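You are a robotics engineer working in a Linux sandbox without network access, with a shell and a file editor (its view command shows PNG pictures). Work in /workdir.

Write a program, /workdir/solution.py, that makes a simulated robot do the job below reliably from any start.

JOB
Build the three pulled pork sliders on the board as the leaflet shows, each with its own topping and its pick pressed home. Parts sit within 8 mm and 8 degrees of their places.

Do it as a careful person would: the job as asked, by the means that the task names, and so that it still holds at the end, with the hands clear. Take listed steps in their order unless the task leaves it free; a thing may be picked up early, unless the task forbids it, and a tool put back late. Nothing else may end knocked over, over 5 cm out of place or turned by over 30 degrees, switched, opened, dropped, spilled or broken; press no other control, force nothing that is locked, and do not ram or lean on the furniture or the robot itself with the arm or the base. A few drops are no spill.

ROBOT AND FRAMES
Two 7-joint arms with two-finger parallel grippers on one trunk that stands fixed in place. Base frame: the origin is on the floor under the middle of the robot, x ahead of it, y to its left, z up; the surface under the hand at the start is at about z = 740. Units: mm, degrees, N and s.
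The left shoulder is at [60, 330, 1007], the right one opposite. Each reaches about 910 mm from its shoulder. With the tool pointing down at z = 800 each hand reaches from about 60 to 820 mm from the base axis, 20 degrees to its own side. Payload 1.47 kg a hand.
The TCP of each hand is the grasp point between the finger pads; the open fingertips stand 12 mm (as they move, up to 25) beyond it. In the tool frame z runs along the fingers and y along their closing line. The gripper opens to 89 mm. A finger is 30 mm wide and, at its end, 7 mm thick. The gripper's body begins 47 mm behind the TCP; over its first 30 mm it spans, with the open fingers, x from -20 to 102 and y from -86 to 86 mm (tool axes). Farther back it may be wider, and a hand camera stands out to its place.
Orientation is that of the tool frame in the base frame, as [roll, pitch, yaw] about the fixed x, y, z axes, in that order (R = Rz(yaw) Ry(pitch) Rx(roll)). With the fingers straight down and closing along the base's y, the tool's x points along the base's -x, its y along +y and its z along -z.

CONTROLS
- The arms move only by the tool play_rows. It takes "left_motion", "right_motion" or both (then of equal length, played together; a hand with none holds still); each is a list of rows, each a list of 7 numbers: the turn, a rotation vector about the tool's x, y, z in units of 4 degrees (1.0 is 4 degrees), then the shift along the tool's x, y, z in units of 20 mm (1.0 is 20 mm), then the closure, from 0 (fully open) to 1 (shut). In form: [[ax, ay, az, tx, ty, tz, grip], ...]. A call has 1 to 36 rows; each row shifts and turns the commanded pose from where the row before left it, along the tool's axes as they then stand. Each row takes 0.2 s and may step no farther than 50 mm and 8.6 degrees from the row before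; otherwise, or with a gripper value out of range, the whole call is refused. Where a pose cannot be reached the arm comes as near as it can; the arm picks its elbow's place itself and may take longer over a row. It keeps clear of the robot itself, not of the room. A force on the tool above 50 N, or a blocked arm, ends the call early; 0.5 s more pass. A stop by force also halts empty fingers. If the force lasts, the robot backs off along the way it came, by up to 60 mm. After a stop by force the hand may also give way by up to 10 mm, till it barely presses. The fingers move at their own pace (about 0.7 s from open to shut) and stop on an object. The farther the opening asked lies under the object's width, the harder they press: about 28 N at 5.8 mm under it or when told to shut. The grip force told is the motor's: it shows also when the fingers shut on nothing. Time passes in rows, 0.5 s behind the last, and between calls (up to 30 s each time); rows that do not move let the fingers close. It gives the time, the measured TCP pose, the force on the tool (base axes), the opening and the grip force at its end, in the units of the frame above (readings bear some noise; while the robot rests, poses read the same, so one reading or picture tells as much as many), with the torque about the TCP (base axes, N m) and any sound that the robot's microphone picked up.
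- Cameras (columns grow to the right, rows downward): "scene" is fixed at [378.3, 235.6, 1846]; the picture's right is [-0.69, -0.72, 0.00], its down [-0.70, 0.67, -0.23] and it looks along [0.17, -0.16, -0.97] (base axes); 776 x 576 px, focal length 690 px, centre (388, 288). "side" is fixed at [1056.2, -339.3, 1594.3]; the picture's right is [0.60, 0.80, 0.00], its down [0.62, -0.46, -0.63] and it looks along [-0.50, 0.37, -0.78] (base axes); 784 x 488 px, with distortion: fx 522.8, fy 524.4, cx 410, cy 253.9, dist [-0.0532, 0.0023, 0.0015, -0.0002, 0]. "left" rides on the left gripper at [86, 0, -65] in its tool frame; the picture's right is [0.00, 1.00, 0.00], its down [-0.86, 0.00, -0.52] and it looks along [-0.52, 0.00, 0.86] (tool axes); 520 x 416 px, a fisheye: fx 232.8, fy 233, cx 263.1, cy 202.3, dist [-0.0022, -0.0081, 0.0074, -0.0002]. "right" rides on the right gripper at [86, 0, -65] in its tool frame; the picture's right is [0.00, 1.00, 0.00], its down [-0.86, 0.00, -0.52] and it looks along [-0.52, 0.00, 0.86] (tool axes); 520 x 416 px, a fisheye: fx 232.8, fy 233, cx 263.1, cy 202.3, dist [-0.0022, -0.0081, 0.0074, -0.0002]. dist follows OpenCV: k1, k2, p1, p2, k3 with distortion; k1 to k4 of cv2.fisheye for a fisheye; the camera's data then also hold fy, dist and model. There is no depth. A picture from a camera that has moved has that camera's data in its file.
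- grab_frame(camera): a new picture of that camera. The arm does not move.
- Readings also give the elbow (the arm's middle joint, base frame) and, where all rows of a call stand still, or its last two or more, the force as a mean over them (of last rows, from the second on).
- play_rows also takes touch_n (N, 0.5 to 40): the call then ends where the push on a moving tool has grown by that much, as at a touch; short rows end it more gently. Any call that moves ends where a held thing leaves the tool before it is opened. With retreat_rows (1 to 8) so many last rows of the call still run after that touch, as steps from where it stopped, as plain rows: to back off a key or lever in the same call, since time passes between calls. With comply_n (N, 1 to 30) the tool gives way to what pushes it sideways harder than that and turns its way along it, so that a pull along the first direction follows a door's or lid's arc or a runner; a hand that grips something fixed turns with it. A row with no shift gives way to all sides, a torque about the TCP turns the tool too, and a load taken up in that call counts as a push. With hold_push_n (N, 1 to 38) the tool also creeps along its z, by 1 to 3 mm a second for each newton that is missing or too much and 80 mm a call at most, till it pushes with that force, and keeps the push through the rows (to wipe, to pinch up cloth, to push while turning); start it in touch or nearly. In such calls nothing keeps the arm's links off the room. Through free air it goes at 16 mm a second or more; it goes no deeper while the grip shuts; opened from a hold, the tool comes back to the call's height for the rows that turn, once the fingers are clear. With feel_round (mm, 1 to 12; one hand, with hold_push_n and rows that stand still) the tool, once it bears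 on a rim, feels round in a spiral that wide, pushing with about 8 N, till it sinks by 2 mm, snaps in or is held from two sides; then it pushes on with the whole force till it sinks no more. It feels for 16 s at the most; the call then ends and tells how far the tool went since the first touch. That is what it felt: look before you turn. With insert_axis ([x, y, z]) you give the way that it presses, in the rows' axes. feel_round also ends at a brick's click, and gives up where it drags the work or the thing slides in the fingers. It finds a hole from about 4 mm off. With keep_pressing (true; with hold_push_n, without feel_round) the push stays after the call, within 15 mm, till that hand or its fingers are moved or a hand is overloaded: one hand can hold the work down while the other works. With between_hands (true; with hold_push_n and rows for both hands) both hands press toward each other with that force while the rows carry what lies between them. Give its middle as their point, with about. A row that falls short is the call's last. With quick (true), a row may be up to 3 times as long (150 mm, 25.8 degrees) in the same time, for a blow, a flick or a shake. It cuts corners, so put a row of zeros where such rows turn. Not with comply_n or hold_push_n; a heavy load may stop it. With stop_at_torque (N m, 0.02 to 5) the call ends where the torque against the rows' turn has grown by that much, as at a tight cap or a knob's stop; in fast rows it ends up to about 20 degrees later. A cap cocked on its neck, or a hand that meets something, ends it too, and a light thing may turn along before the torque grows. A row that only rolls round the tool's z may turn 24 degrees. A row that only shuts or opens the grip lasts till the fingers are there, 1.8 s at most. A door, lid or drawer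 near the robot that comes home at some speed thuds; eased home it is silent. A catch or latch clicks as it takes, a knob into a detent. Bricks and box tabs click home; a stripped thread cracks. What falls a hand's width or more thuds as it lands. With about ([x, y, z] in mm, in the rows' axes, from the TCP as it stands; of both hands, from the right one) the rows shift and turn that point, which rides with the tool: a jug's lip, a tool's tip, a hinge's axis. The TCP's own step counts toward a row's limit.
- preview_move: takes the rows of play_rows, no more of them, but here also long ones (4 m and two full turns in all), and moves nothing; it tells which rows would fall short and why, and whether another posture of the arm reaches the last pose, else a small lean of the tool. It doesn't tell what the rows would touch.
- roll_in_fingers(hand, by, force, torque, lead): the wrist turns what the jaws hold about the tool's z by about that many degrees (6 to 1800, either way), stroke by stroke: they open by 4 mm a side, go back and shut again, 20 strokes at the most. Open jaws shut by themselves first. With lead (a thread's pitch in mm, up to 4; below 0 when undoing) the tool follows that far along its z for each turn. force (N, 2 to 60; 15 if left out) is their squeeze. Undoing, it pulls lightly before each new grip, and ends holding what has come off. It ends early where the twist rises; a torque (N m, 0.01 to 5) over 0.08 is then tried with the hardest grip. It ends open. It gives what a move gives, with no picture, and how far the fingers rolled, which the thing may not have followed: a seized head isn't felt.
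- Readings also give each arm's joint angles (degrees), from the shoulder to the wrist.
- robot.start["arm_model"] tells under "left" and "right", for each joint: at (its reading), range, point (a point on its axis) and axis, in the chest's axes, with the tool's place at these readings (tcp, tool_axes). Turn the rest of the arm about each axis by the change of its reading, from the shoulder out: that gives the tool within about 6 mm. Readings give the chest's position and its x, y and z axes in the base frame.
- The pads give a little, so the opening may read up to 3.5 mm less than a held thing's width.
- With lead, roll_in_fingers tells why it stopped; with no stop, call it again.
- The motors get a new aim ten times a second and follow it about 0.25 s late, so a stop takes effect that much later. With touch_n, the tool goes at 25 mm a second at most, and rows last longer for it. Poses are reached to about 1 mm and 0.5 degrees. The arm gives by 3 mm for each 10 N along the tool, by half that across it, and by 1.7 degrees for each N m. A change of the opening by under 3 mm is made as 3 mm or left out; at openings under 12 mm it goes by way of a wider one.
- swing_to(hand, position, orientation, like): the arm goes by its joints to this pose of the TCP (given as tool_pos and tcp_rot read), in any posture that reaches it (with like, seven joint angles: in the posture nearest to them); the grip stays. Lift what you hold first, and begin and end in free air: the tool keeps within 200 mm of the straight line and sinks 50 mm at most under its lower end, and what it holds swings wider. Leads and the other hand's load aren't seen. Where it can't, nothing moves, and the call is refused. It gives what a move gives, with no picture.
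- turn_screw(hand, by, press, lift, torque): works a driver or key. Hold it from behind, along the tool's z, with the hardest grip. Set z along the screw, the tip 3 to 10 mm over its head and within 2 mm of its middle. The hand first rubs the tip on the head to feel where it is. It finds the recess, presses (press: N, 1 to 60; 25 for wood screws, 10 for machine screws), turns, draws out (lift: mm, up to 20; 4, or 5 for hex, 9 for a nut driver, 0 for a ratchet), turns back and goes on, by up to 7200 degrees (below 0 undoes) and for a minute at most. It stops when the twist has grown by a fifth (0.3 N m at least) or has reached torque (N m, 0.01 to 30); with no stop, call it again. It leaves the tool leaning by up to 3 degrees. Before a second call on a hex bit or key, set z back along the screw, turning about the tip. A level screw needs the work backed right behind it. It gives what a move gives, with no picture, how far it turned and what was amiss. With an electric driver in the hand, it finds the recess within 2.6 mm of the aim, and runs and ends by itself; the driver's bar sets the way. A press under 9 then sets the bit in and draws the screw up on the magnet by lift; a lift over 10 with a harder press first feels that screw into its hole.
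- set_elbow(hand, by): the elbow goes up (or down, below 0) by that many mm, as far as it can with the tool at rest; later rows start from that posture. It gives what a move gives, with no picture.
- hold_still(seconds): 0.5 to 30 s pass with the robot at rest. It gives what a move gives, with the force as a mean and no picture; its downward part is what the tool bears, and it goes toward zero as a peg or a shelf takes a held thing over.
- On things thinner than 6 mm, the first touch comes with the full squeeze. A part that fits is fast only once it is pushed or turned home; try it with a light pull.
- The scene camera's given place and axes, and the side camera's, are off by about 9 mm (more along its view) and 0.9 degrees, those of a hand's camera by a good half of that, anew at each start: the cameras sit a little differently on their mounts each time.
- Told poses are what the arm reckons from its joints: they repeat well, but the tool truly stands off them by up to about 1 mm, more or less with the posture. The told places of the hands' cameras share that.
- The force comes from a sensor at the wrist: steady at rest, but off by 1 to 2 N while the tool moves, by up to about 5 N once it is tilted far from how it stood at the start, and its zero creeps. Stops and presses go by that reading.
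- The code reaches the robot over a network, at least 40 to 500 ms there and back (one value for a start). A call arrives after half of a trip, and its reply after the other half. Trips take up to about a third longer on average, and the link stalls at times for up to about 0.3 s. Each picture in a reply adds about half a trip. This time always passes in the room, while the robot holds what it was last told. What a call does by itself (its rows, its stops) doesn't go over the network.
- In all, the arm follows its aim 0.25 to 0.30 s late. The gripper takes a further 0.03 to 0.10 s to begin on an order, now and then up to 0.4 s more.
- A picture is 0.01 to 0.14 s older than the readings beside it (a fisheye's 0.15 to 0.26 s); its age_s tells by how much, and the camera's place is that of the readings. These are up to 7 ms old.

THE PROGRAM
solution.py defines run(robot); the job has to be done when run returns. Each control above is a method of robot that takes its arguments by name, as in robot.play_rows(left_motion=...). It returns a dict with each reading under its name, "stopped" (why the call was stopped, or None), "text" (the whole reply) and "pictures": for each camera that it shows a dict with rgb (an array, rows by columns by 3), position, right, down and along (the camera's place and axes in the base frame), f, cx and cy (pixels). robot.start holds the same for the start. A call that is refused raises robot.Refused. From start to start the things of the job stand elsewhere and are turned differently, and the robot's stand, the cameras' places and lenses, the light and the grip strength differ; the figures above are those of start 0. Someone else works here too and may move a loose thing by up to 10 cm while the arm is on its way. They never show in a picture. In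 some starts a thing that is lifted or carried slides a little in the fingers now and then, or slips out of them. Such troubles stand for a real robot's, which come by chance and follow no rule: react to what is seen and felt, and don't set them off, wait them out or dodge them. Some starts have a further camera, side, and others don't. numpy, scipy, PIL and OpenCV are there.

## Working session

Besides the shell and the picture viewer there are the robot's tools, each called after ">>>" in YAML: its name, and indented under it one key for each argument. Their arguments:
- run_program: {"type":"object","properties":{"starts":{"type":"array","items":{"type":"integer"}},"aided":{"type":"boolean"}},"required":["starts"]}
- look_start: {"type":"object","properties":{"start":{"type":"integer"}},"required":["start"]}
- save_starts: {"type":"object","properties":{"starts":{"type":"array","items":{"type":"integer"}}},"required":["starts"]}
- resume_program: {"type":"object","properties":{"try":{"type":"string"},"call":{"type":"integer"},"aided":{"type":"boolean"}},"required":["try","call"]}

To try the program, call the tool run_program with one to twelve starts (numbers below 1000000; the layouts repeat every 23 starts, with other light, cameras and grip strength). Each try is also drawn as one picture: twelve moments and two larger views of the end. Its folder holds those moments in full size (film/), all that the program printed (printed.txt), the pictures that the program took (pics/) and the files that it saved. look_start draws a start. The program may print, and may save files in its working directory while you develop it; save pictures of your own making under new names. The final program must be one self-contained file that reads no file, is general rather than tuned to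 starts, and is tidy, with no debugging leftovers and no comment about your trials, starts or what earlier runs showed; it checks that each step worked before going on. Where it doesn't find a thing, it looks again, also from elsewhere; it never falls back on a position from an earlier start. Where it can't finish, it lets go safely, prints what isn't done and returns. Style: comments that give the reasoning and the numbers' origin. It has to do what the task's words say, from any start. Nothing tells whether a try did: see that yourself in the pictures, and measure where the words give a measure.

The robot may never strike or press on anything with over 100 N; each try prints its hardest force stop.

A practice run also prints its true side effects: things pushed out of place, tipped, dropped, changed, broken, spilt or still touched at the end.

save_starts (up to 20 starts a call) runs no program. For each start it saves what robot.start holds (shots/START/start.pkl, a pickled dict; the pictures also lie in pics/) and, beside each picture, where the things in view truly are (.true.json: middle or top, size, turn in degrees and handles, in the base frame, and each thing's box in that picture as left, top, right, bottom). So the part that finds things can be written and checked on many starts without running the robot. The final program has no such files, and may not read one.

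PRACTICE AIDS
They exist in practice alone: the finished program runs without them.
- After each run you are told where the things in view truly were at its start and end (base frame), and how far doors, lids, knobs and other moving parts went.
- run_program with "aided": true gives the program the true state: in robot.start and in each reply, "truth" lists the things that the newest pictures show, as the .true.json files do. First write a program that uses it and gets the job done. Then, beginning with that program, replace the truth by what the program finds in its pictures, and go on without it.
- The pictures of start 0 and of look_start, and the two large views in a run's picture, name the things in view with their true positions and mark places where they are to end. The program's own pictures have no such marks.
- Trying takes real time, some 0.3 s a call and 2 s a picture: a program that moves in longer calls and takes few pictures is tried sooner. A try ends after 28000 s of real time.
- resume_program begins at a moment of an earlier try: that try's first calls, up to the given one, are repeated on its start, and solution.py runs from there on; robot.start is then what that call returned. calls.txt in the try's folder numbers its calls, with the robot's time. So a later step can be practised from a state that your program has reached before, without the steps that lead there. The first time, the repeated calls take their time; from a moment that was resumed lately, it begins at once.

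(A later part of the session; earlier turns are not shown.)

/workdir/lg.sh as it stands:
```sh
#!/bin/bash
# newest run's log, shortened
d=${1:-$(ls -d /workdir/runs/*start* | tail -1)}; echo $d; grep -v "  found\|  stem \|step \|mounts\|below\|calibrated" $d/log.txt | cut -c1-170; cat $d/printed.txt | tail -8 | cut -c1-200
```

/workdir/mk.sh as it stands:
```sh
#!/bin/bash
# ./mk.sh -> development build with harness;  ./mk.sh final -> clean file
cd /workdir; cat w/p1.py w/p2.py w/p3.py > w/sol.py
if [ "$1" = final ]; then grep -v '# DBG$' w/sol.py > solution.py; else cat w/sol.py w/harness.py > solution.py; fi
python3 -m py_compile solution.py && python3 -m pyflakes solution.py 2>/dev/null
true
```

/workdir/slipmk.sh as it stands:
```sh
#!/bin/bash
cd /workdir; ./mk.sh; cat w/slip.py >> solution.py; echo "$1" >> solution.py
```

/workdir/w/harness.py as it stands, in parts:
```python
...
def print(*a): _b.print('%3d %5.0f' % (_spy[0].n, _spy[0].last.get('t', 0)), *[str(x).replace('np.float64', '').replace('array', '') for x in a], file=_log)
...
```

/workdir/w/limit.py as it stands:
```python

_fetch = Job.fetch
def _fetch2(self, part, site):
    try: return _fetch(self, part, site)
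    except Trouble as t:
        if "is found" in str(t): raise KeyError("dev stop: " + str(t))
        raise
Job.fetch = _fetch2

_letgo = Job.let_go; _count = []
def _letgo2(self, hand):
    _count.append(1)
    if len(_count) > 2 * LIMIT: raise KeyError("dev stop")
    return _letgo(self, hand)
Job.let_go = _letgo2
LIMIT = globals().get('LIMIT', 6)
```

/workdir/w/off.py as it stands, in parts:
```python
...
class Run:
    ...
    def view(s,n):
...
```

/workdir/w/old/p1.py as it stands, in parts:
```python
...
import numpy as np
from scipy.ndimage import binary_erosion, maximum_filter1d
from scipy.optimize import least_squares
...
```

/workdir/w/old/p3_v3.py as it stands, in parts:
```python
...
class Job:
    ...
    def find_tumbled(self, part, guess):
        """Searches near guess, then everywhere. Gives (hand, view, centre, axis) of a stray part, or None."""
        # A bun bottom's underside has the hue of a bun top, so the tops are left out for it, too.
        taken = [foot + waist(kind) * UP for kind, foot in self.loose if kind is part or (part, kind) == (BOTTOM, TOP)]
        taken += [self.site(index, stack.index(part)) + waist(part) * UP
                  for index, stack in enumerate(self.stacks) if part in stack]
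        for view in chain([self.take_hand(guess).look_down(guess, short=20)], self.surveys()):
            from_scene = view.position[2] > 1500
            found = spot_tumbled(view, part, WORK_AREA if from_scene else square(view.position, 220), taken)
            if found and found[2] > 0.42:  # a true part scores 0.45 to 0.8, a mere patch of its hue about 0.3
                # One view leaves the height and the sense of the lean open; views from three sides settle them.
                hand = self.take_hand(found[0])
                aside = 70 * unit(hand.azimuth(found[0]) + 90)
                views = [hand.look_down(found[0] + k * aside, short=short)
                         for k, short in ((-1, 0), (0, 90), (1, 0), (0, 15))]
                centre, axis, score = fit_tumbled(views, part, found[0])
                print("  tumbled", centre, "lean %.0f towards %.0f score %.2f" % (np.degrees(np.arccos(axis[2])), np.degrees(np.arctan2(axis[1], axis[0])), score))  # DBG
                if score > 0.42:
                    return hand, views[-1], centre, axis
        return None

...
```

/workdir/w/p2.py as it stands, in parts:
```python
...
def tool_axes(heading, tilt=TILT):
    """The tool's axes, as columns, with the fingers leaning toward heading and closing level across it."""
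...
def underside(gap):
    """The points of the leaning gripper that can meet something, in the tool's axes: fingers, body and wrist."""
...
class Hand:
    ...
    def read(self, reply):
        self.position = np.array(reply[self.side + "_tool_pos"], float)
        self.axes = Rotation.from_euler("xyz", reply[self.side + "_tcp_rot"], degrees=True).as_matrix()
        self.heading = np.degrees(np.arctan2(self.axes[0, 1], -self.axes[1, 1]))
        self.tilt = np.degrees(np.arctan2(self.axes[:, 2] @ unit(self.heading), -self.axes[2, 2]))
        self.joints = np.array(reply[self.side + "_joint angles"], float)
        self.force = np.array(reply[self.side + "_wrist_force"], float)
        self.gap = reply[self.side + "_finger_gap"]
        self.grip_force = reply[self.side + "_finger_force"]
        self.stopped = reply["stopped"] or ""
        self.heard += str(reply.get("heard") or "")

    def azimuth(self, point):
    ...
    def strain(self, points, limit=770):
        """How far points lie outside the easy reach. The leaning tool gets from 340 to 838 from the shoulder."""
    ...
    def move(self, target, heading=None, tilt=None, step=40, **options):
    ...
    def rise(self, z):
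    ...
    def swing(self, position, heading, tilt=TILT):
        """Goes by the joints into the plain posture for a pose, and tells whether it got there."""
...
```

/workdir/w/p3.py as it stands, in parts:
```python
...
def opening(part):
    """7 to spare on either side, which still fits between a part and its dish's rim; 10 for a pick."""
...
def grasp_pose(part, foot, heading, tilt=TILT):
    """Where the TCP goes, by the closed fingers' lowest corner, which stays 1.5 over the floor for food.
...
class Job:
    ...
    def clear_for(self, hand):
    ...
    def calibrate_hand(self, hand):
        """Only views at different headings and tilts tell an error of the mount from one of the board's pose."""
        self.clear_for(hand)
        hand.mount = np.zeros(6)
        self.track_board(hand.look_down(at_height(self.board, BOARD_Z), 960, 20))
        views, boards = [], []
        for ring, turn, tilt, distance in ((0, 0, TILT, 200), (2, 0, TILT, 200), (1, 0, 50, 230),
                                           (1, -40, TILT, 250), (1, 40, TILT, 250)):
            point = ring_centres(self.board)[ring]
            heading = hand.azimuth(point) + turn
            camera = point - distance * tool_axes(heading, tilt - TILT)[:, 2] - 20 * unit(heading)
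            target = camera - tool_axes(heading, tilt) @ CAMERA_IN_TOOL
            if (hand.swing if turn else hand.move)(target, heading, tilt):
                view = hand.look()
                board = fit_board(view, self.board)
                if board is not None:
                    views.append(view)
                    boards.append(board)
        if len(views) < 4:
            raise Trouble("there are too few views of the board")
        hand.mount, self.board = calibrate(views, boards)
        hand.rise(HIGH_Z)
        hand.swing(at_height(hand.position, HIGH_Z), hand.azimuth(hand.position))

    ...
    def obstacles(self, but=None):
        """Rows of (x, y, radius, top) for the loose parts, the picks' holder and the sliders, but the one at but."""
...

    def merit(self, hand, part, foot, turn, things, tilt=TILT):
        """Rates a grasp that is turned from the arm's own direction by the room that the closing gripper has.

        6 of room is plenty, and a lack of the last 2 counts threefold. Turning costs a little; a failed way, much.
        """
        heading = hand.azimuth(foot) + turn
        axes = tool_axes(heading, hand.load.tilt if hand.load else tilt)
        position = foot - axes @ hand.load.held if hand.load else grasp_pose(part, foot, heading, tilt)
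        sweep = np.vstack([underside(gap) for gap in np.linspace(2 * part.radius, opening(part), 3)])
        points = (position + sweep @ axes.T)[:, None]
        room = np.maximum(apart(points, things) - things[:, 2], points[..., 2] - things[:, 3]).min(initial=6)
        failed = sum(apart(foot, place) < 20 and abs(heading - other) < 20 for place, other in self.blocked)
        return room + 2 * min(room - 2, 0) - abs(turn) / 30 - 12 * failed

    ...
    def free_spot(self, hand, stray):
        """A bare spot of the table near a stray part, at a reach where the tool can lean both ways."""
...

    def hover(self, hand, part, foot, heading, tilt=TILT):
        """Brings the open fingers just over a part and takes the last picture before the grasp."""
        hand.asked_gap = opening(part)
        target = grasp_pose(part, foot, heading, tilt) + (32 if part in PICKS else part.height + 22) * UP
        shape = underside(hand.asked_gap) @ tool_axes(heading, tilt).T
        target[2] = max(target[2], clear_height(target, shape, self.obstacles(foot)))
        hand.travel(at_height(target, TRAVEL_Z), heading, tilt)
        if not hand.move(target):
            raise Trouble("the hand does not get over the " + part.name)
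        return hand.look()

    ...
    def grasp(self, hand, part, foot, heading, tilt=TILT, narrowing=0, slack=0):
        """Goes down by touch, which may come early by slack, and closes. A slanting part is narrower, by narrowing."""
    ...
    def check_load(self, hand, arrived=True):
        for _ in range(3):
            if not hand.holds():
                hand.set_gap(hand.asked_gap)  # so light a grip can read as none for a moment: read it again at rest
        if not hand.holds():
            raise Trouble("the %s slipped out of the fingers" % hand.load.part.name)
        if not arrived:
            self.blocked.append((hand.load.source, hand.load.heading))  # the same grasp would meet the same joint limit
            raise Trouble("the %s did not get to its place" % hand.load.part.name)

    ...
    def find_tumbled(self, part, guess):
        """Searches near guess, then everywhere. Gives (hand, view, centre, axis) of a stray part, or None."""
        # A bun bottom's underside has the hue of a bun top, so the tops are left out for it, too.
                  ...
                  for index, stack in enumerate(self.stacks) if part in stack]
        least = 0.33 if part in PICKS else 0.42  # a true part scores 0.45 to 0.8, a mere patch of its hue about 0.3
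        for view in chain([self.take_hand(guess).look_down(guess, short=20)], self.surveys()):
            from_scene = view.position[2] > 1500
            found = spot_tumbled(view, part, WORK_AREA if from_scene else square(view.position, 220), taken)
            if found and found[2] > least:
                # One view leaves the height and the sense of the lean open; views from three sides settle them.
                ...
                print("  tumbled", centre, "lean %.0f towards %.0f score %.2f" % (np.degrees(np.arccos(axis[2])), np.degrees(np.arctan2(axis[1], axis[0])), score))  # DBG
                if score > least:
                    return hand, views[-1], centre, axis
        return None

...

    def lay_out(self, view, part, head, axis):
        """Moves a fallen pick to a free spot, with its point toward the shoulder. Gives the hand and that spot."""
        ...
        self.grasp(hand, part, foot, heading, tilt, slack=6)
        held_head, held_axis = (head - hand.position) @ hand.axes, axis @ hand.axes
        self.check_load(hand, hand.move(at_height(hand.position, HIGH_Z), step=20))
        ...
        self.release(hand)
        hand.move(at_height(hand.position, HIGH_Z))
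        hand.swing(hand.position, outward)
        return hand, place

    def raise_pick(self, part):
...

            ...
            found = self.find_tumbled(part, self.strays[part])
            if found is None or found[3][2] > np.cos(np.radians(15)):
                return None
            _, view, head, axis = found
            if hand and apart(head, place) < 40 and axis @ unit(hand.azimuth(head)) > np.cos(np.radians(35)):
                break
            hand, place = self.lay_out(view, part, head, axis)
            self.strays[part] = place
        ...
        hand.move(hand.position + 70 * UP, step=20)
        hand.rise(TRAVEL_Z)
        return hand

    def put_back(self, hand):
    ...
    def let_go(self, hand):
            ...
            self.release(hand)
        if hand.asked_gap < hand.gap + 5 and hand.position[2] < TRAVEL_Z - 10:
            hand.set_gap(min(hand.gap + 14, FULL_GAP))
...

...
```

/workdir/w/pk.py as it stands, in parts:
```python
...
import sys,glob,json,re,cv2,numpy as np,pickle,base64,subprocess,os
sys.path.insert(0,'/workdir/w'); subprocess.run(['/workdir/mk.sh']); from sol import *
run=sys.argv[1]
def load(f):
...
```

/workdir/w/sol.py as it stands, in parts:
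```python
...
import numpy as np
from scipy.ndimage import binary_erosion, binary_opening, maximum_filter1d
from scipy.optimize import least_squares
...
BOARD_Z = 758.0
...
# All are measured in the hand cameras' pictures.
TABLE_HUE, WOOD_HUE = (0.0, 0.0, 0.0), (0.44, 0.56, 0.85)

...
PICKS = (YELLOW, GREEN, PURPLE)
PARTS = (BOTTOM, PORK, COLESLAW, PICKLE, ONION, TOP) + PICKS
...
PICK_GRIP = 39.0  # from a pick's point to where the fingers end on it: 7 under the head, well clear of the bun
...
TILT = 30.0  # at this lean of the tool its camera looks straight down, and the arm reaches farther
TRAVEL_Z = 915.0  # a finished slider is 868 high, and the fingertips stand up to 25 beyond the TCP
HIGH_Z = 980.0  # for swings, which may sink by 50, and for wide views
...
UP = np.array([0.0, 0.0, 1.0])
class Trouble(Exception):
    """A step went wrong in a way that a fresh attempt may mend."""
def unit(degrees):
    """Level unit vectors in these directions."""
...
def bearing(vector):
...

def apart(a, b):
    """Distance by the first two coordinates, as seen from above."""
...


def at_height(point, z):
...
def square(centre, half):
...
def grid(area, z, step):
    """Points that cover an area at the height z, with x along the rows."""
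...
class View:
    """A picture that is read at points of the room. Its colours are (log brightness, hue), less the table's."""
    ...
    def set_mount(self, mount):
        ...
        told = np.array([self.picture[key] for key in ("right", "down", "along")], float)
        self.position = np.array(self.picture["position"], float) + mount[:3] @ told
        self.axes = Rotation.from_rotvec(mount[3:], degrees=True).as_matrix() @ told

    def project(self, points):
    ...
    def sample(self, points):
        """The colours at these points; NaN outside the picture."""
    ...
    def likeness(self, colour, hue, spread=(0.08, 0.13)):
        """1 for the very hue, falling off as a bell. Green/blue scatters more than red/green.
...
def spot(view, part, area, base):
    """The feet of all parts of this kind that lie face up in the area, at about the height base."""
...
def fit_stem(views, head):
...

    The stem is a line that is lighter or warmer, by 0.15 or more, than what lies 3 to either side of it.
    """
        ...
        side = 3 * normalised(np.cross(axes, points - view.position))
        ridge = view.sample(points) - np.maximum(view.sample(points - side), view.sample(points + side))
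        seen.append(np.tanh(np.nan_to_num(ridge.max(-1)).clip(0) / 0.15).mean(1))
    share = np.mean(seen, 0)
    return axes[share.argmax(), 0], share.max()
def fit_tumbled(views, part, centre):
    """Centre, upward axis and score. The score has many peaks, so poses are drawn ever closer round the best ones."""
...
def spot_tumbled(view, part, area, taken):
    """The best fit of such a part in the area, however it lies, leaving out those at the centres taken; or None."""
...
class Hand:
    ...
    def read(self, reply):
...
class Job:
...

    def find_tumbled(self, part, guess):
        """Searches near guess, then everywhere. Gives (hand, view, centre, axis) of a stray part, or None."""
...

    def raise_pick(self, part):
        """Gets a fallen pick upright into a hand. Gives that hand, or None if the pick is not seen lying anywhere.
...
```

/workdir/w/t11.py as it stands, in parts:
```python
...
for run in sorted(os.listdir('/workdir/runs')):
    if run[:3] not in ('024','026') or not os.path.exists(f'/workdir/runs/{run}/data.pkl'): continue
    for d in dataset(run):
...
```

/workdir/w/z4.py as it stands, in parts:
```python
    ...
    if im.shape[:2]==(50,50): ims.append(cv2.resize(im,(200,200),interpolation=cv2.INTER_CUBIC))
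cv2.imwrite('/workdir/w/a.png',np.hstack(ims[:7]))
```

```bash
cd /workdir && for s in 348 349 350; do ./lg.sh runs/096_start$s | awk '/start/||/INJECT/{p=1} p' | awk '/runs/{print;next} /INJECT/{q=1} q' | grep -v "poke\|pressed\|snap\|inspect\|  place\|unwinding\| grip " | cut -c1-135 | head -26; done
```

```text
runs/096_start348
256   451 INJECT purple pick 4 14
258   455   short [114.8  52.9 -65.5] 142.38547703531134 [28.6 37.  -0.5 98.5  1.4 14.3 -1.5]
261   458 Setback: the purple pick slipped out of the fingers.
267   471    ~ AT purple pick [711.0, 13.0, 745.0] tilt 85 pic 68
269   482   short [ 1.8 -0.9  2.5] 3.1864841354417104 [ 34.   24.6  -0.9 105.1   1.2  20.2  -0.5]
277   490   tumbled [691.2   4.1 747.1] lean 85 towards -158 score 0.84
277   490   laying out left [691.2   4.1 701.1] turn 40 skew -10 tilt 30 merit 4.1
293   531    ~ AT purple pick [507.0, 138.0, 745.0] tilt 85 pic 75
301   540   tumbled [524.8 124.5 746.4] lean 87 towards -38 score 0.75
311   563    ~ held purple pick [579.0, -65.0, 868.0] tilt 26 pic 81
325   587   short [-1.6  0.  -7.4] 7.5709972922990625 [ 59.6  24.1 -23.4 109.1  22.9  21.  -16.4]
328   590    ~ AT purple pick [599.0, -77.0, 838.0] tilt 0 pic 82
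329   595   short [-3.2 -0.3  1.9] 3.7542269180866565 [ 22.9 -23.4 -47.7 141.4 -35.9  28.3  26.2]
340   616    ~ held green pick [492.0, -52.0, 872.0] tilt 0 pic 85
354   640   short [-1.1 -0.7 -7.3] 7.415524256584904 [ 63.2   5.1 -29.8 134.8   7.   11.6  -4.8]
357   642    ~ AT green pick [521.0, -33.0, 837.0] tilt 0 pic 86
366   662 INJECT yellow pick 8 18
368   667   short [150.9 -29.6  -3.1] 153.81387170238017 [ 63.6  15.8 -30.1 122.5  24.3  14.6 -18.3]
371   670 Setback: the yellow pick slipped out of the fingers.
375   674    ~ AT yellow pick [591.0, 15.0, 745.0] tilt 85 pic 89
383   683   tumbled [572.9  23.8 746.6] lean 85 towards 153 score 0.86
383   683   laying out left [572.9  23.8 700.6] turn -20 skew -24 tilt 30 merit -12.8
392   708    >> stopped in row 17 (left hand): the force on the tool changed by as much as  (34.7, 0.1, [571.5, 27.3, 787.0])
392   708 Setback: the fingers met something beside the yellow pick.
404   722   tumbled [572.8  24.  747.9] lean 85 towards 153 score 0.85
runs/096_start349
267   426 INJECT yellow pick 5 10
269   430   short [ 38.3 -25.2  -3.4] 45.99007687952002 [ 52.7  34.7 -35.9  98.   39.8  26.7 -26.2]
272   434 Setback: the yellow pick slipped out of the fingers.
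276   437    ~ AT yellow pick [732.0, 60.0, 787.0] tilt 17 pic 71
284   446   tumbled [726.1  62.3 809.9] lean 13 towards 153 score 0.49
294   466    ~ AT bun top [699.0, 95.0, 815.0] tilt 0 pic 78
294   466    ~ held yellow pick [672.0, 101.0, 869.0] tilt 21 pic 78
297   472    >> stopped in row 12 (left hand): the force on the tool changed by as much as  (13.9, 27.9, [695.5, 98.0, 896.5])
301   479    >> stopped in row 16 (left hand): the force on the tool changed by as much as  (13.9, 28.1, [698.1, 96.6, 894.4])
305   486    >> stopped in row 15 (left hand): the force on the tool changed by as much as  (13.9, 27.6, [692.8, 98.5, 894.6])
309   493    >> stopped in row 18 (left hand): the force on the tool changed by as much as  (13.9, 28.0, [696.8, 101.1, 891.4])
325   513    ~ AT coleslaw portion [699.0, 91.0, 797.0] tilt 0 pic 79
325   513    ~ AT bun top [686.0, 96.0, 815.0] tilt 0 pic 79
325   513    ~ AT yellow pick [727.0, 113.0, 786.0] tilt 149 pic 79
333   521   tumbled [737.9 114.1 767.4] lean 163 towards -15 score 0.64
333   521   laying out left [729.  116.5 751.5] turn 60 skew 57 tilt 30 merit -3.7
340   540   settling 0.0 22.9
341   541   settling 0.0 22.3
342   542   settling 0.0 22.7
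343   544   settling 0.0 22.9
343   544 Setback: the fingers got no clean hold of the yellow pick.
347   549    ~ AT pulled pork portion [699.0, 87.0, 783.0] tilt 0 pic 86
347   549    ~ AT coleslaw portion [697.0, 89.0, 797.0] tilt 0 pic 86
347   549    ~ AT bun top [684.0, 93.0, 815.0] tilt 0 pic 86
347   549    ~ AT yellow pick [704.0, 132.0, 763.0] tilt 85 pic 86
runs/096_start350
240   376 INJECT purple pick 7 11
242   380   short [21.3  4.8 -0.7] 21.881148533508803 [ 66.7  32.6 -36.8 101.1  39.2  25.7 -26.2]
245   383 Setback: the purple pick slipped out of the fingers.
252   399    ~ AT purple pick [604.0, -55.0, 763.0] tilt 85 pic 63
260   407   tumbled [614.9 -37.1 769.3] lean 81 towards 54 score 0.51
260   407   laying out right [596.6 -62.3 718.4] turn 40 skew 13 tilt 30 merit -65.4
266   424    >> stopped in row 6 (right hand): the force on the tool changed by as much as  (34.6, 0.1, [595.3, -64.0, 850.9])
266   424 Setback: the fingers met something beside the purple pick.
270   429    ~ AT bun top [640.0, -81.0, 815.0] tilt 0 pic 70
278   437   tumbled [614.9 -38.1 766.1] lean 87 towards 54 score 0.53
278   437   laying out right [614.9 -38.1 720.1] turn 20 skew -6 tilt 0 merit -65.1
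284   453    >> stopped in row 8 (right hand): the force on the tool changed by as much as  (34.6, 0.1, [622.8, -31.0, 842.4])
284   453 Setback: the fingers met something beside the purple pick.
288   457    ~ AT bun top [576.0, 0.0, 815.0] tilt 0 pic 77
288   457    ~ AT bun top [645.0, -87.0, 815.0] tilt 0 pic 77
299   471   tumbled [615.5 -36.3 767. ] lean 165 towards -49 score 0.51
299   471   laying out left [610.2 -30.1 751.4] turn -10 skew 6 tilt 30 merit -11.9
307   492   settling 0.0 20.6
308   493   settling 0.0 21.7
309   494   settling 0.0 21.2
310   495   settling 0.0 21.7
310   495 Setback: the fingers got no clean hold of the purple pick.
323   513   tumbled [614.4 -38.1 767.1] lean 81 towards 56 score 0.51
323   513   laying out right [596.7 -63.7 716.2] turn 10 skew -19 tilt 30 merit -70.8
329   528    >> stopped in row 14 (right hand): the force on the tool changed by as much as (34.6, 0.1, [594.8, -65.4, 824.3])
```

```bash
cd /workdir && for s in 351 352 353 354 355; do ./lg.sh runs/096_start$s | awk '/runs/{print;next} /INJECT/{q=1} q' | grep "runs\|INJECT\|AT .* pick\|laying out\|Setback\|AT bun" | grep -v "slipped\|tilt 0 pic.*pick\|pick.*83[678].0\]" | cut -c10-110 | head -13; done
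cat > w/crop.py <<'E'
import sys,pickle,cv2,numpy as np
sys.path.insert(0,'/workdir/w'); from sol import *
ims=[]
for a in sys.argv[1:]:
    run,i,k=a.split(':'); D=pickle.load(open(f'/workdir/runs/{run}/data.pkl','rb')); d=D[int(i)]
    p=dict(d['pic']); p['rgb']=cv2.imdecode(p['rgb'],1); v=View(p,d['mount']); t=[t for t in d['truth'] if t['name']==PICKS[int(k)].name][0]
    x,y=v.project(np.array(t['centre'])).round().astype(int); im=np.pad(p['rgb'],((75,75),(75,75),(0,0)))[y:y+150,x:x+150,::-1]
    im=cv2.resize(im,(300,300),interpolation=cv2.INTER_CUBIC); cv2.putText(im,a[9:],(3,15),0,0.5,(0,0,255),1); ims.append(im)
while len(ims)%4: ims.append(ims[0]*0)
cv2.imwrite('/workdir/w/a.png',np.vstack([np.hstack(ims[i:i+4]) for i in range(0,len(ims),4)]))
E
python3 w/crop.py 096_start348:93:0 096_start349:75:0 096_start349:86:0 096_start350:67:2
```

```text
start351
 INJECT purple pick 7 11
    ~ AT purple pick [594.0, 24.0, 745.0] tilt 85 pic 68
   laying out right [588.4  31.  702.3] turn 90 skew -12 tilt 0 merit -11.2
 Setback: the fingers got no clean hold of the purple pick.
    ~ AT purple pick [597.0, 28.0, 745.0] tilt 85 pic 75
   laying out left [590.4  33.5 698.1] turn 10 skew 20 tilt 30 merit -10.7
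 Setback: the fingers met something beside the purple pick.
    ~ AT bun bottom [494.0, -15.0, 766.0] tilt 0 pic 82
    ~ AT bun top [494.0, -16.0, 815.0] tilt 0 pic 82
    ~ AT bun top [571.0, -57.0, 815.0] tilt 0 pic 82
   laying out left [615.   14.1 700.5] turn -10 skew -1 tilt 30 merit -10.4
    ~ AT purple pick [332.0, -73.0, 745.0] tilt 85 pic 89
start352
 INJECT green pick 11 13
    ~ AT green pick [504.0, 34.0, 763.0] tilt 85 pic 77
   laying out right [507.   44.5 716.3] turn 40 skew 5 tilt 0 merit -13.6
    ~ AT bun top [538.0, 3.0, 815.0] tilt 0 pic 84
    ~ AT green pick [357.0, 63.0, 745.0] tilt 85 pic 84
    ~ AT bun top [540.0, 6.0, 815.0] tilt 0 pic 91
    ~ AT bun top [478.0, -60.0, 815.0] tilt 0 pic 95
start353
 INJECT yellow pick 7 12
    ~ AT yellow pick [528.0, 40.0, 763.0] tilt 85 pic 79
   laying out left [551.2  53.9 749.8] turn 10 skew -90 tilt 30 merit 2.5
 Setback: the fingers got no clean hold of the yellow pick.
   laying out left [545.5  48.2 750.1] turn -10 skew -43 tilt 0 merit 1.5
 Setback: the fingers got no clean hold of the yellow pick.
   laying out right [551.1  54.3 749.6] turn -20 skew -48 tilt 0 merit -2.3
 Setback: the fingers got no clean hold of the yellow pick.
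   laying out left [550.5  53.9 750.1] turn -40 skew 30 tilt 0 merit -2.5
 Setback: the fingers got no clean hold of the yellow pick.
   laying out left [550.2  53.9 751.1] turn 10 skew 89 tilt 30 merit -10.3
 Setback: the fingers got no clean hold of the yellow pick.
start354
 INJECT yellow pick 6 14
    ~ AT yellow pick [754.0, -14.0, 745.0] tilt 85 pic 86
   laying out left [764.6 -19.2 699.7] turn -20 skew -22 tilt 30 merit -2.6
    ~ AT yellow pick [411.0, -15.0, 745.0] tilt 85 pic 93
 INJECT green pick 7 14
    ~ AT green pick [693.0, -52.0, 763.0] tilt 85 pic 103
   laying out right [705.1 -57.3 716.4] turn -30 skew 14 tilt 0 merit -31.6
 Setback: the green pick did not get to its place.
    ~ AT bun bottom [640.0, -102.0, 765.0] tilt 0 pic 110
    ~ AT bun top [628.0, -117.0, 813.0] tilt 0 pic 110
    ~ AT bun top [650.0, 25.0, 815.0] tilt 0 pic 110
    ~ AT green pick [674.0, -51.0, 763.0] tilt 85 pic 110
start355
 INJECT yellow pick 6 13
    ~ AT yellow pick [654.0, 63.0, 756.0] tilt 60 pic 71
   laying out left [659.8  59.5 703.7] turn 0 skew -0 tilt 0 merit 1.3
    ~ AT yellow pick [335.0, -70.0, 745.0] tilt 85 pic 78
 INJECT green pick 12 15
    ~ AT green pick [601.0, -126.0, 745.0] tilt 85 pic 88
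   laying out left [ 601.  -104.5  702.3] turn -50 skew 3 tilt 30 merit 4.3
    ~ AT green pick [339.0, -72.0, 745.0] tilt 85 pic 95
 INJECT purple pick 11 16
    ~ AT purple pick [556.0, -12.0, 763.0] tilt 85 pic 105
   laying out left [563.  -19.3 718. ] turn 0 skew 4 tilt 0 merit -1.4
    ~ AT purple pick [343.0, -72.0, 745.0] tilt 85 pic 112
```

View /workdir/w/a.png

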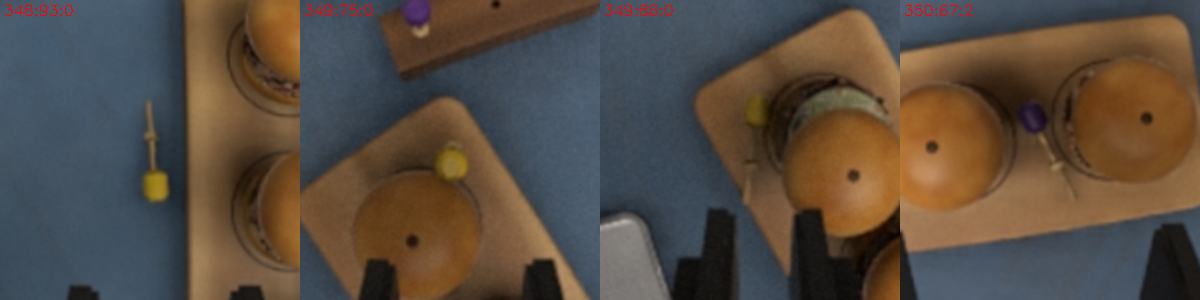

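```bash
cd /workdir && python3 - <<'E'
def sub(s,a,b):
    assert s.count(a)==1,(s.count(a),a); return s.replace(a,b)
p=open('w/p1.py').read()
p=sub(p,'import binary_erosion, binary_opening, maximum','import binary_erosion, maximum')
p=sub(p,"TABLE_HUE, WOOD_HUE = (0.0, 0.0, 0.0), (0.44, 0.56, 0.85)","TABLE_HUE, WOOD_HUE, STEM_HUE = (0.0, 0.0, 0.0), (0.44, 0.56, 0.85), (0.35, 0.45, 1.0)")
p=sub(p,'''def apart(a, b):''','''def wrapped(degrees):
    return (degrees + 180) % 360 - 180


def apart(a, b):''')
p=sub(p,'''        ridge = view.sample(points) - np.maximum(view.sample(points - side), view.sample(points + side))
        seen.append(np.tanh(np.nan_to_num(ridge.max(-1)).clip(0) / 0.15).mean(1))
''','''        left, colour, right = (view.sample(points + k * side) for k in (-1, 0, 1))
        ridge = np.nan_to_num(colour - np.maximum(left, right)).max(-1).clip(0)
        seen.append((np.tanh(ridge / 0.1) * view.likeness(colour, STEM_HUE, (0.2, 0.25))).mean(1))
''')
p=sub(p,"The stem is a line that is lighter or warmer, by 0.15 or more, than what lies 3 to either side of it.","The stem is a line of pale wood that is lighter or warmer, by 0.1 or more, than what lies 3 to either side of it.")
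open('w/p1.py','w').write(p)
E
./mk.sh; cat > w/z5.py <<'E'
# re-fit every four-view set of the injection runs against the truth
import sys,pickle,cv2,glob,numpy as np
from multiprocessing import Pool
sys.path.insert(0,'/workdir/w'); from sol import *
import sol; sol.print=lambda *a:None
np.set_printoptions(precision=1,suppress=True,linewidth=200)
def V(d):
    p=dict(d['pic']); p['rgb']=cv2.imdecode(p['rgb'],1); return View(p,d['mount'])
def job(f):
    D=pickle.load(open(f,'rb')); out=[]; seen=[]
    for i in range(len(D)-3):
        if not all(d['cam']!='scene' and d['tag'][2]=='find_tumbled' and d['tag'][3]=='raise_pick' for d in D[i:i+4]): continue
        if i+4<len(D) and D[i+4]['tag'][2:]==['find_tumbled','raise_pick'] and D[i+4]['n']-D[i+3]['n']<4: continue
        for part in PICKS:
            t=[t for d in D[i:i+4] for t in d['truth'] if t['name']==part.name and t['tilt']>8]
            if not t or apart(t[0]['centre'],D[i+3]['state']['position'])>90: continue
            t=t[0]
            if any(np.linalg.norm(np.subtract(t['centre'],s))<4 for s in seen): continue
            seen.append(t['centre']); v=V(D[i+3]); r=spot_tumbled(v,part,square(v.position,120),[])
            if r is None: out.append(f"{f[19:27]} {i} none"); continue
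            c,a,s=fit_tumbled([V(d) for d in D[i:i+4]],part,r[0])
            e=c-22.5*a-t['centre']; out.append((round(float(np.linalg.norm(e)),1),f[14:26],i,t['centre'],t['tilt'],int(np.degrees(np.arccos(a[2]))),round(float(s),2),round(float(r[2]),2)))
    return out
with Pool(4) as P: R=sum(P.map(job,sum([glob.glob(f'/workdir/runs/{r}_*/data.pkl') for r in sys.argv[1:]],[])),[])
print([r for r in R if isinstance(r,str)]); R=sorted([r for r in R if not isinstance(r,str)],reverse=True)
print(len(R),'median',np.median([r[0] for r in R]),'scores',sorted(r[6] for r in R)[:8])
for r in R[:8]: print(*r)
E
timeout 550 python3 w/z5.py 092 093 095 096
```

```text
[]
33 median 2.0 scores [0.33, 0.41, 0.42, 0.5, 0.51, 0.52, 0.56, 0.59]
41.4 096_start349 72 [732.0, 60.0, 787.0] 17 115 0.33 0.46
4.2 096_start354 104 [693.0, -52.0, 763.0] 85 83 0.5 0.59
4.0 096_start351 69 [594.0, 24.0, 745.0] 85 87 0.73 0.76
3.8 096_start351 104 [567.0, -4.0, 763.0] 85 93 0.56 0.74
3.7 096_start350 64 [604.0, -55.0, 763.0] 85 81 0.52 0.69
3.5 096_start354 87 [754.0, -14.0, 745.0] 85 83 0.84 0.9
3.1 096_start349 87 [704.0, 132.0, 763.0] 85 83 0.65 0.71
3.1 095_start336 19 [649.0, 6.0, 756.0] 60 57 0.71 0.77
```

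```bash
cd /workdir && python3 - <<'E'
def sub(s,a,b):
    assert s.count(a)==1,(s.count(a),a); return s.replace(a,b)
p=open('w/p2.py').read()
p=sub(p,'''        self.heading = np.degrees(np.arctan2(self.axes[0, 1], -self.axes[1, 1]))
''','''        outward = self.azimuth(self.position)
        self.heading = outward + wrapped(bearing(self.axes[:, 1]) + 90 - outward)  # as the wrist is wound
''')
p=sub(p,'''        for _ in range(3):
            if self.position[2] > z - 3 or self.move(at_height(self.position, z), tilt=TILT):
''','''        for tilt in (self.tilt, TILT, TILT):  # turning the tool could sweep what stands near, so it comes second
            if self.position[2] > z - 3 or self.move(at_height(self.position, z), tilt=tilt):
''')
open('w/p2.py','w').write(p)

p=open('w/p3.py').read()
p=sub(p,'''        least = 0.33 if part in PICKS else 0.42  # a true part scores 0.45 to 0.8, a mere patch of its hue about 0.3
''','')
p=sub(p,"if found and found[2] > least:","if found and found[2] > 0.42:  # a true part scores 0.45 to 0.8, a mere patch of its hue about 0.3")
p=sub(p,"if score > least:","if score > 0.42:")
p=sub(p,'def merit(self, hand, part, foot, turn, things, tilt=TILT):','def merit(self, hand, part, foot, turn, things, tilt=TILT, gap=None):')
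p=sub(p,'underside(gap) for gap in np.linspace(2 * part.radius, opening(part), 3)','underside(width) for width in np.linspace(2 * part.radius, gap or opening(part), 3)')
p=sub(p,'def hover(self, hand, part, foot, heading, tilt=TILT):','def hover(self, hand, part, foot, heading, tilt=TILT, gap=None):')
p=sub(p,'''        hand.asked_gap = opening(part)
        target = grasp_pose(part, foot, heading, tilt)''','''        hand.asked_gap = gap or opening(part)
        target = grasp_pose(part, foot, heading, tilt)''')
a=p.index('    def lay_out(self'); b=p.index('        held_head, held_axis =')
p=p[:a]+'''    def choose_pick_grasp(self, part, head, axis):
        """The best way to a fallen pick, as (hand, foot, heading, tilt, gap): by its head, its collar or its point.

        The foot is a stand-in, set so that the fingers aim 7 under the pick's axis and so reach what it lies on.
        """
        things = self.obstacles()
        slab = grid((-131, 132, -44, 45), 0, 8).reshape(-1, 3)[:, :2] @ unit(self.board[2] + np.array([0, 90]))
        with_board = np.vstack([things, [(*self.board[:2] + offset[:2], 14, BOARD_Z) for offset in slab]])
        options = []
        for hand, (along, gap), tilt, heading in product(self.hands, ((0, 22), (31, 17), (47, 15)), (0, 15, 30, 50),
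                                                         bearing(axis) + np.arange(0, 360, 10)):
            grip = head - along * axis
            foot = grip - (PICK_GRIP + part.radius) * UP
            turn, skew = wrapped(heading - hand.azimuth(foot)), abs(axis @ unit(heading + 90))
            reach = 670 + 250 * tool_axes(turn, tilt)[0, 2]  # the wrist's, and what the tool's lean adds to it
            if skew < 0.2 and abs(turn) <= 165 and not hand.strain(foot, reach):
                merit = self.merit(hand, part, foot, turn, with_board if grip[2] < BOARD_Z else things, tilt, gap)
                if merit > -10:  # with less room, the gripper would shove a slider
                    options.append((merit - along / 15 - 10 * skew, hand, foot, hand.azimuth(foot) + turn, tilt, gap))
        if not options:
            raise Trouble("there is no room to grip the " + part.name)
        print("  options", len(options), "merit %.1f" % max(o[0] for o in options))  # DBG
        return max(options, key=lambda option: option[0])[1:]

    def lay_out(self, part, head, axis):
        """Moves a fallen pick to a free spot, with its point toward the shoulder. Gives the hand and that spot."""
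        hand, foot, heading, tilt, gap = self.choose_pick_grasp(part, head, axis)
        print("  laying out", hand.side, foot, "turn %.0f skew %.0f tilt %d gap %d" % (heading - hand.azimuth(foot), (heading - bearing(axis) + 90) % 180 - 90, tilt, gap))  # DBG
        self.clear_for(hand)
        place = self.free_spot(hand, foot)
        self.hover(hand, part, foot, heading, tilt, gap)
        self.grasp(hand, part, foot, heading, tilt, slack=7)
        hand.load = hand.load._replace(source=place - PICK_GRIP * UP, heading=hand.azimuth(place))  # never put it back
'''+p[b:]
p=sub(p,'''            if found is None or found[3][2] > np.cos(np.radians(15)):
                return None
            _, view, head, axis = found
''','''            if found is None or found[3][2] > np.cos(np.radians(10)):
                return None
            head, axis = found[2:]
''')
p=sub(p,'self.lay_out(view, part, head, axis)','self.lay_out(part, head, axis)')
p=sub(p,'''        hand.rise(TRAVEL_Z)
        return hand
''','''        self.check_load(hand, hand.move(at_height(hand.position, TRAVEL_Z), tilt=TILT))
        return hand
''')
p=sub(p,'''        hand.move(at_height(hand.position, HIGH_Z))
        hand.swing(hand.position, outward)''','''        hand.rise(HIGH_Z)
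        hand.swing(hand.position, outward)''')
p=sub(p,'''        if hand.asked_gap < hand.gap + 5 and hand.position[2] < TRAVEL_Z - 10:''','''        if hand.asked_gap < hand.gap + 5 and hand.position[2] < TRAVEL_Z - 10:''')
open('w/p3.py','w').write(p)
E
./mk.sh; python3 - <<'E'
import sys,numpy as np
sys.path.insert(0,'/workdir/w'); from sol import *
a=tool_axes(40,20); print(bearing(a[:,1])+90)
E
for s in 348 349 350 351 353 354; do echo $s $(grep -m2 -A12 INJECT runs/096_start$s/log.txt | grep "AT .*pick" | tr -s ' ' | cut -c1-70| tr '\n' '|'); done; sed -n 370,376p runs/096_start348/calls.txt
```

```text
39.99999999999999
348 267 471 ~ AT purple pick [711.0, 13.0, 745.0] tilt 85 pic 68|293 531 ~ AT purple pick [507.0, 138.0, 745.0] tilt 85 pic 75|375 674 ~ AT yellow pick [591.0, 15.0, 745.0] tilt 85 pic 89|
349 276 437 ~ AT yellow pick [732.0, 60.0, 787.0] tilt 17 pic 71|
350 252 399 ~ AT purple pick [604.0, -55.0, 763.0] tilt 85 pic 63|
351 263 420 ~ AT purple pick [594.0, 24.0, 745.0] tilt 85 pic 68|410 663 ~ AT yellow pick [567.0, -4.0, 763.0] tilt 85 pic 103|435 718 ~ AT yellow pick [338.0, -73.0, 745.0] tilt 85 pic 110|
353 313 612 ~ AT yellow pick [528.0, 40.0, 763.0] tilt 85 pic 79|
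354 333 545 ~ AT yellow pick [754.0, -14.0, 745.0] tilt 85 pic 86|363 620 ~ AT yellow pick [411.0, -15.0, 745.0] tilt 85 pic 93|420 717 ~ AT green pick [693.0, -52.0, 763.0] tilt 85 pic 103|
370 669.1 s play_rows
371 670.2 s play_rows
372 671.8 s play_rows
373 672.9 s play_rows
374 674.3 s play_rows
375 674.5 s grab_frame
376 677.9 s play_rows
```

>>> save_starts:
  starts: [348,349,350,351,352,353,354,355]

```text
shots/348: start.pkl, pics/000_scene.true.json, pics/000_right.true.json, pics/000_left.true.json, pics/000_side.true.json
shots/349: start.pkl, pics/000_scene.true.json, pics/000_right.true.json, pics/000_left.true.json, pics/000_side.true.json
shots/350: start.pkl, pics/000_scene.true.json, pics/000_right.true.json, pics/000_left.true.json, pics/000_side.true.json
shots/351: start.pkl, pics/000_scene.true.json, pics/000_right.true.json, pics/000_left.true.json, pics/000_side.true.json
shots/352: start.pkl, pics/000_scene.true.json, pics/000_right.true.json, pics/000_left.true.json, pics/000_side.true.json
shots/353: start.pkl, pics/000_scene.true.json, pics/000_right.true.json, pics/000_left.true.json, pics/000_side.true.json
shots/354: start.pkl, pics/000_scene.true.json, pics/000_right.true.json, pics/000_left.true.json, pics/000_side.true.json
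shots/355: start.pkl, pics/000_scene.true.json, pics/000_right.true.json, pics/000_left.true.json, pics/000_side.true.json
```

```bash
cd /workdir && cat > w/z6.py <<'E'
import sys,pickle,cv2,numpy as np,time
sys.path.insert(0,'/workdir/w'); from sol import *
np.set_printoptions(precision=1,suppress=True,linewidth=200)
def V(d):
    p=dict(d['pic']); p['rgb']=cv2.imdecode(p['rgb'],1); return View(p,d['mount'])
for s,i,k in ((348,90,0),(349,87,0),(350,64,2),(351,69,2),(351,104,0),(352,78,1),(353,80,0),(354,104,1),(355,106,2)):
    D=pickle.load(open(f'/workdir/runs/096_start{s}/data.pkl','rb')); part=PICKS[k]
    class R: start=pickle.load(open(f'/workdir/shots/{s}/start.pkl','rb'))
    J=Job(R); J.board=D[i]['board']; J.stacks=[[next(p for p in PARTS if p.name==n) for n in st] for st in D[i]['stacks']]
    v=V(D[i+3]); c,a,sc=fit_tumbled([V(d) for d in D[i:i+4]],part,spot_tumbled(v,part,square(v.position,120),[])[0])
    loc=lambda p:(unit(J.board[2]+np.array([0,90]))@(p-at_height(J.board,0))).round()
    print(s,'head',loc(c),'point',loc(c-52*a),end=' '); t=time.time()
    try:
        h,f,hd,tilt,gap=J.choose_pick_grasp(part,c,a); print('    ',h.side,'turn %.0f'%(hd-h.azimuth(f)),tilt,gap,'%.1fs'%(time.time()-t))
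    except Trouble as e: print(e)
E
python3 w/z6.py | grep -v "^  stem"
```

```text
348 head [16. 75.] point [68. 80.]   options 14 merit -5.1
     left turn 5 15 15 1.0s
349 head [-114.  -27.] point [-74. -59.]   options 4 merit 2.5
     left turn -10 50 15 0.2s
350 head [45.  8.] point [ 61. -41.]   options 1 merit -13.4
     right turn 38 50 15 0.3s
351 head [ 3. 75.] point [-47.  88.]   options 27 merit 2.4
     left turn -14 50 15 0.8s
351 head [-50.  48.] point [ 1. 41.]   options 1 merit -12.7
     right turn 102 0 17 0.1s
352 head [ 19. -35.] point [-27. -59.]   options 11 merit -1.0
     left turn -64 50 15 0.2s
353 head [-24.  46.] point [27. 37.]   options 2 merit -5.4
     right turn -17 0 22 0.2s
354 head [57. 24.] point [73. 73.]   options 2 merit 0.0
     right turn -33 15 15 0.1s
355 head [48. 11.] point [51. 62.]   options 26 merit 2.8
     left turn -3 0 15 0.3s
```

```bash
cd /workdir && ./slipmk.sh "SEED=2; KINDS=PICKS; CHANCE=0.8; SPAN=(0.3,1.0); LIMIT=9"; cat w/limit.py >> solution.py
cat > pl.sh <<'E'
#!/bin/bash
# pick-recovery digest of a run
for d in /workdir/runs/$1_*; do echo "== ${d##*start}"; awk '/INJECT/{q=1} q' $d/log.txt | grep "AT .* pick\|laying out\|Setback\|AT bun\|  grip \|built\|Stopped" | grep -v "pick.*83[678].0\]\|grip 1[34]" | awk '/slipped/&&!/x/{n++} {print}' | sed 's/^ *\([0-9]*\) *[0-9]* */\1 /; s/\.0//g; s/Setback: the//; s/ out of the fingers//' | cut -c1-80 | head -${2:-14}; done
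E
chmod +x pl.sh
```

```text
(no output)
```

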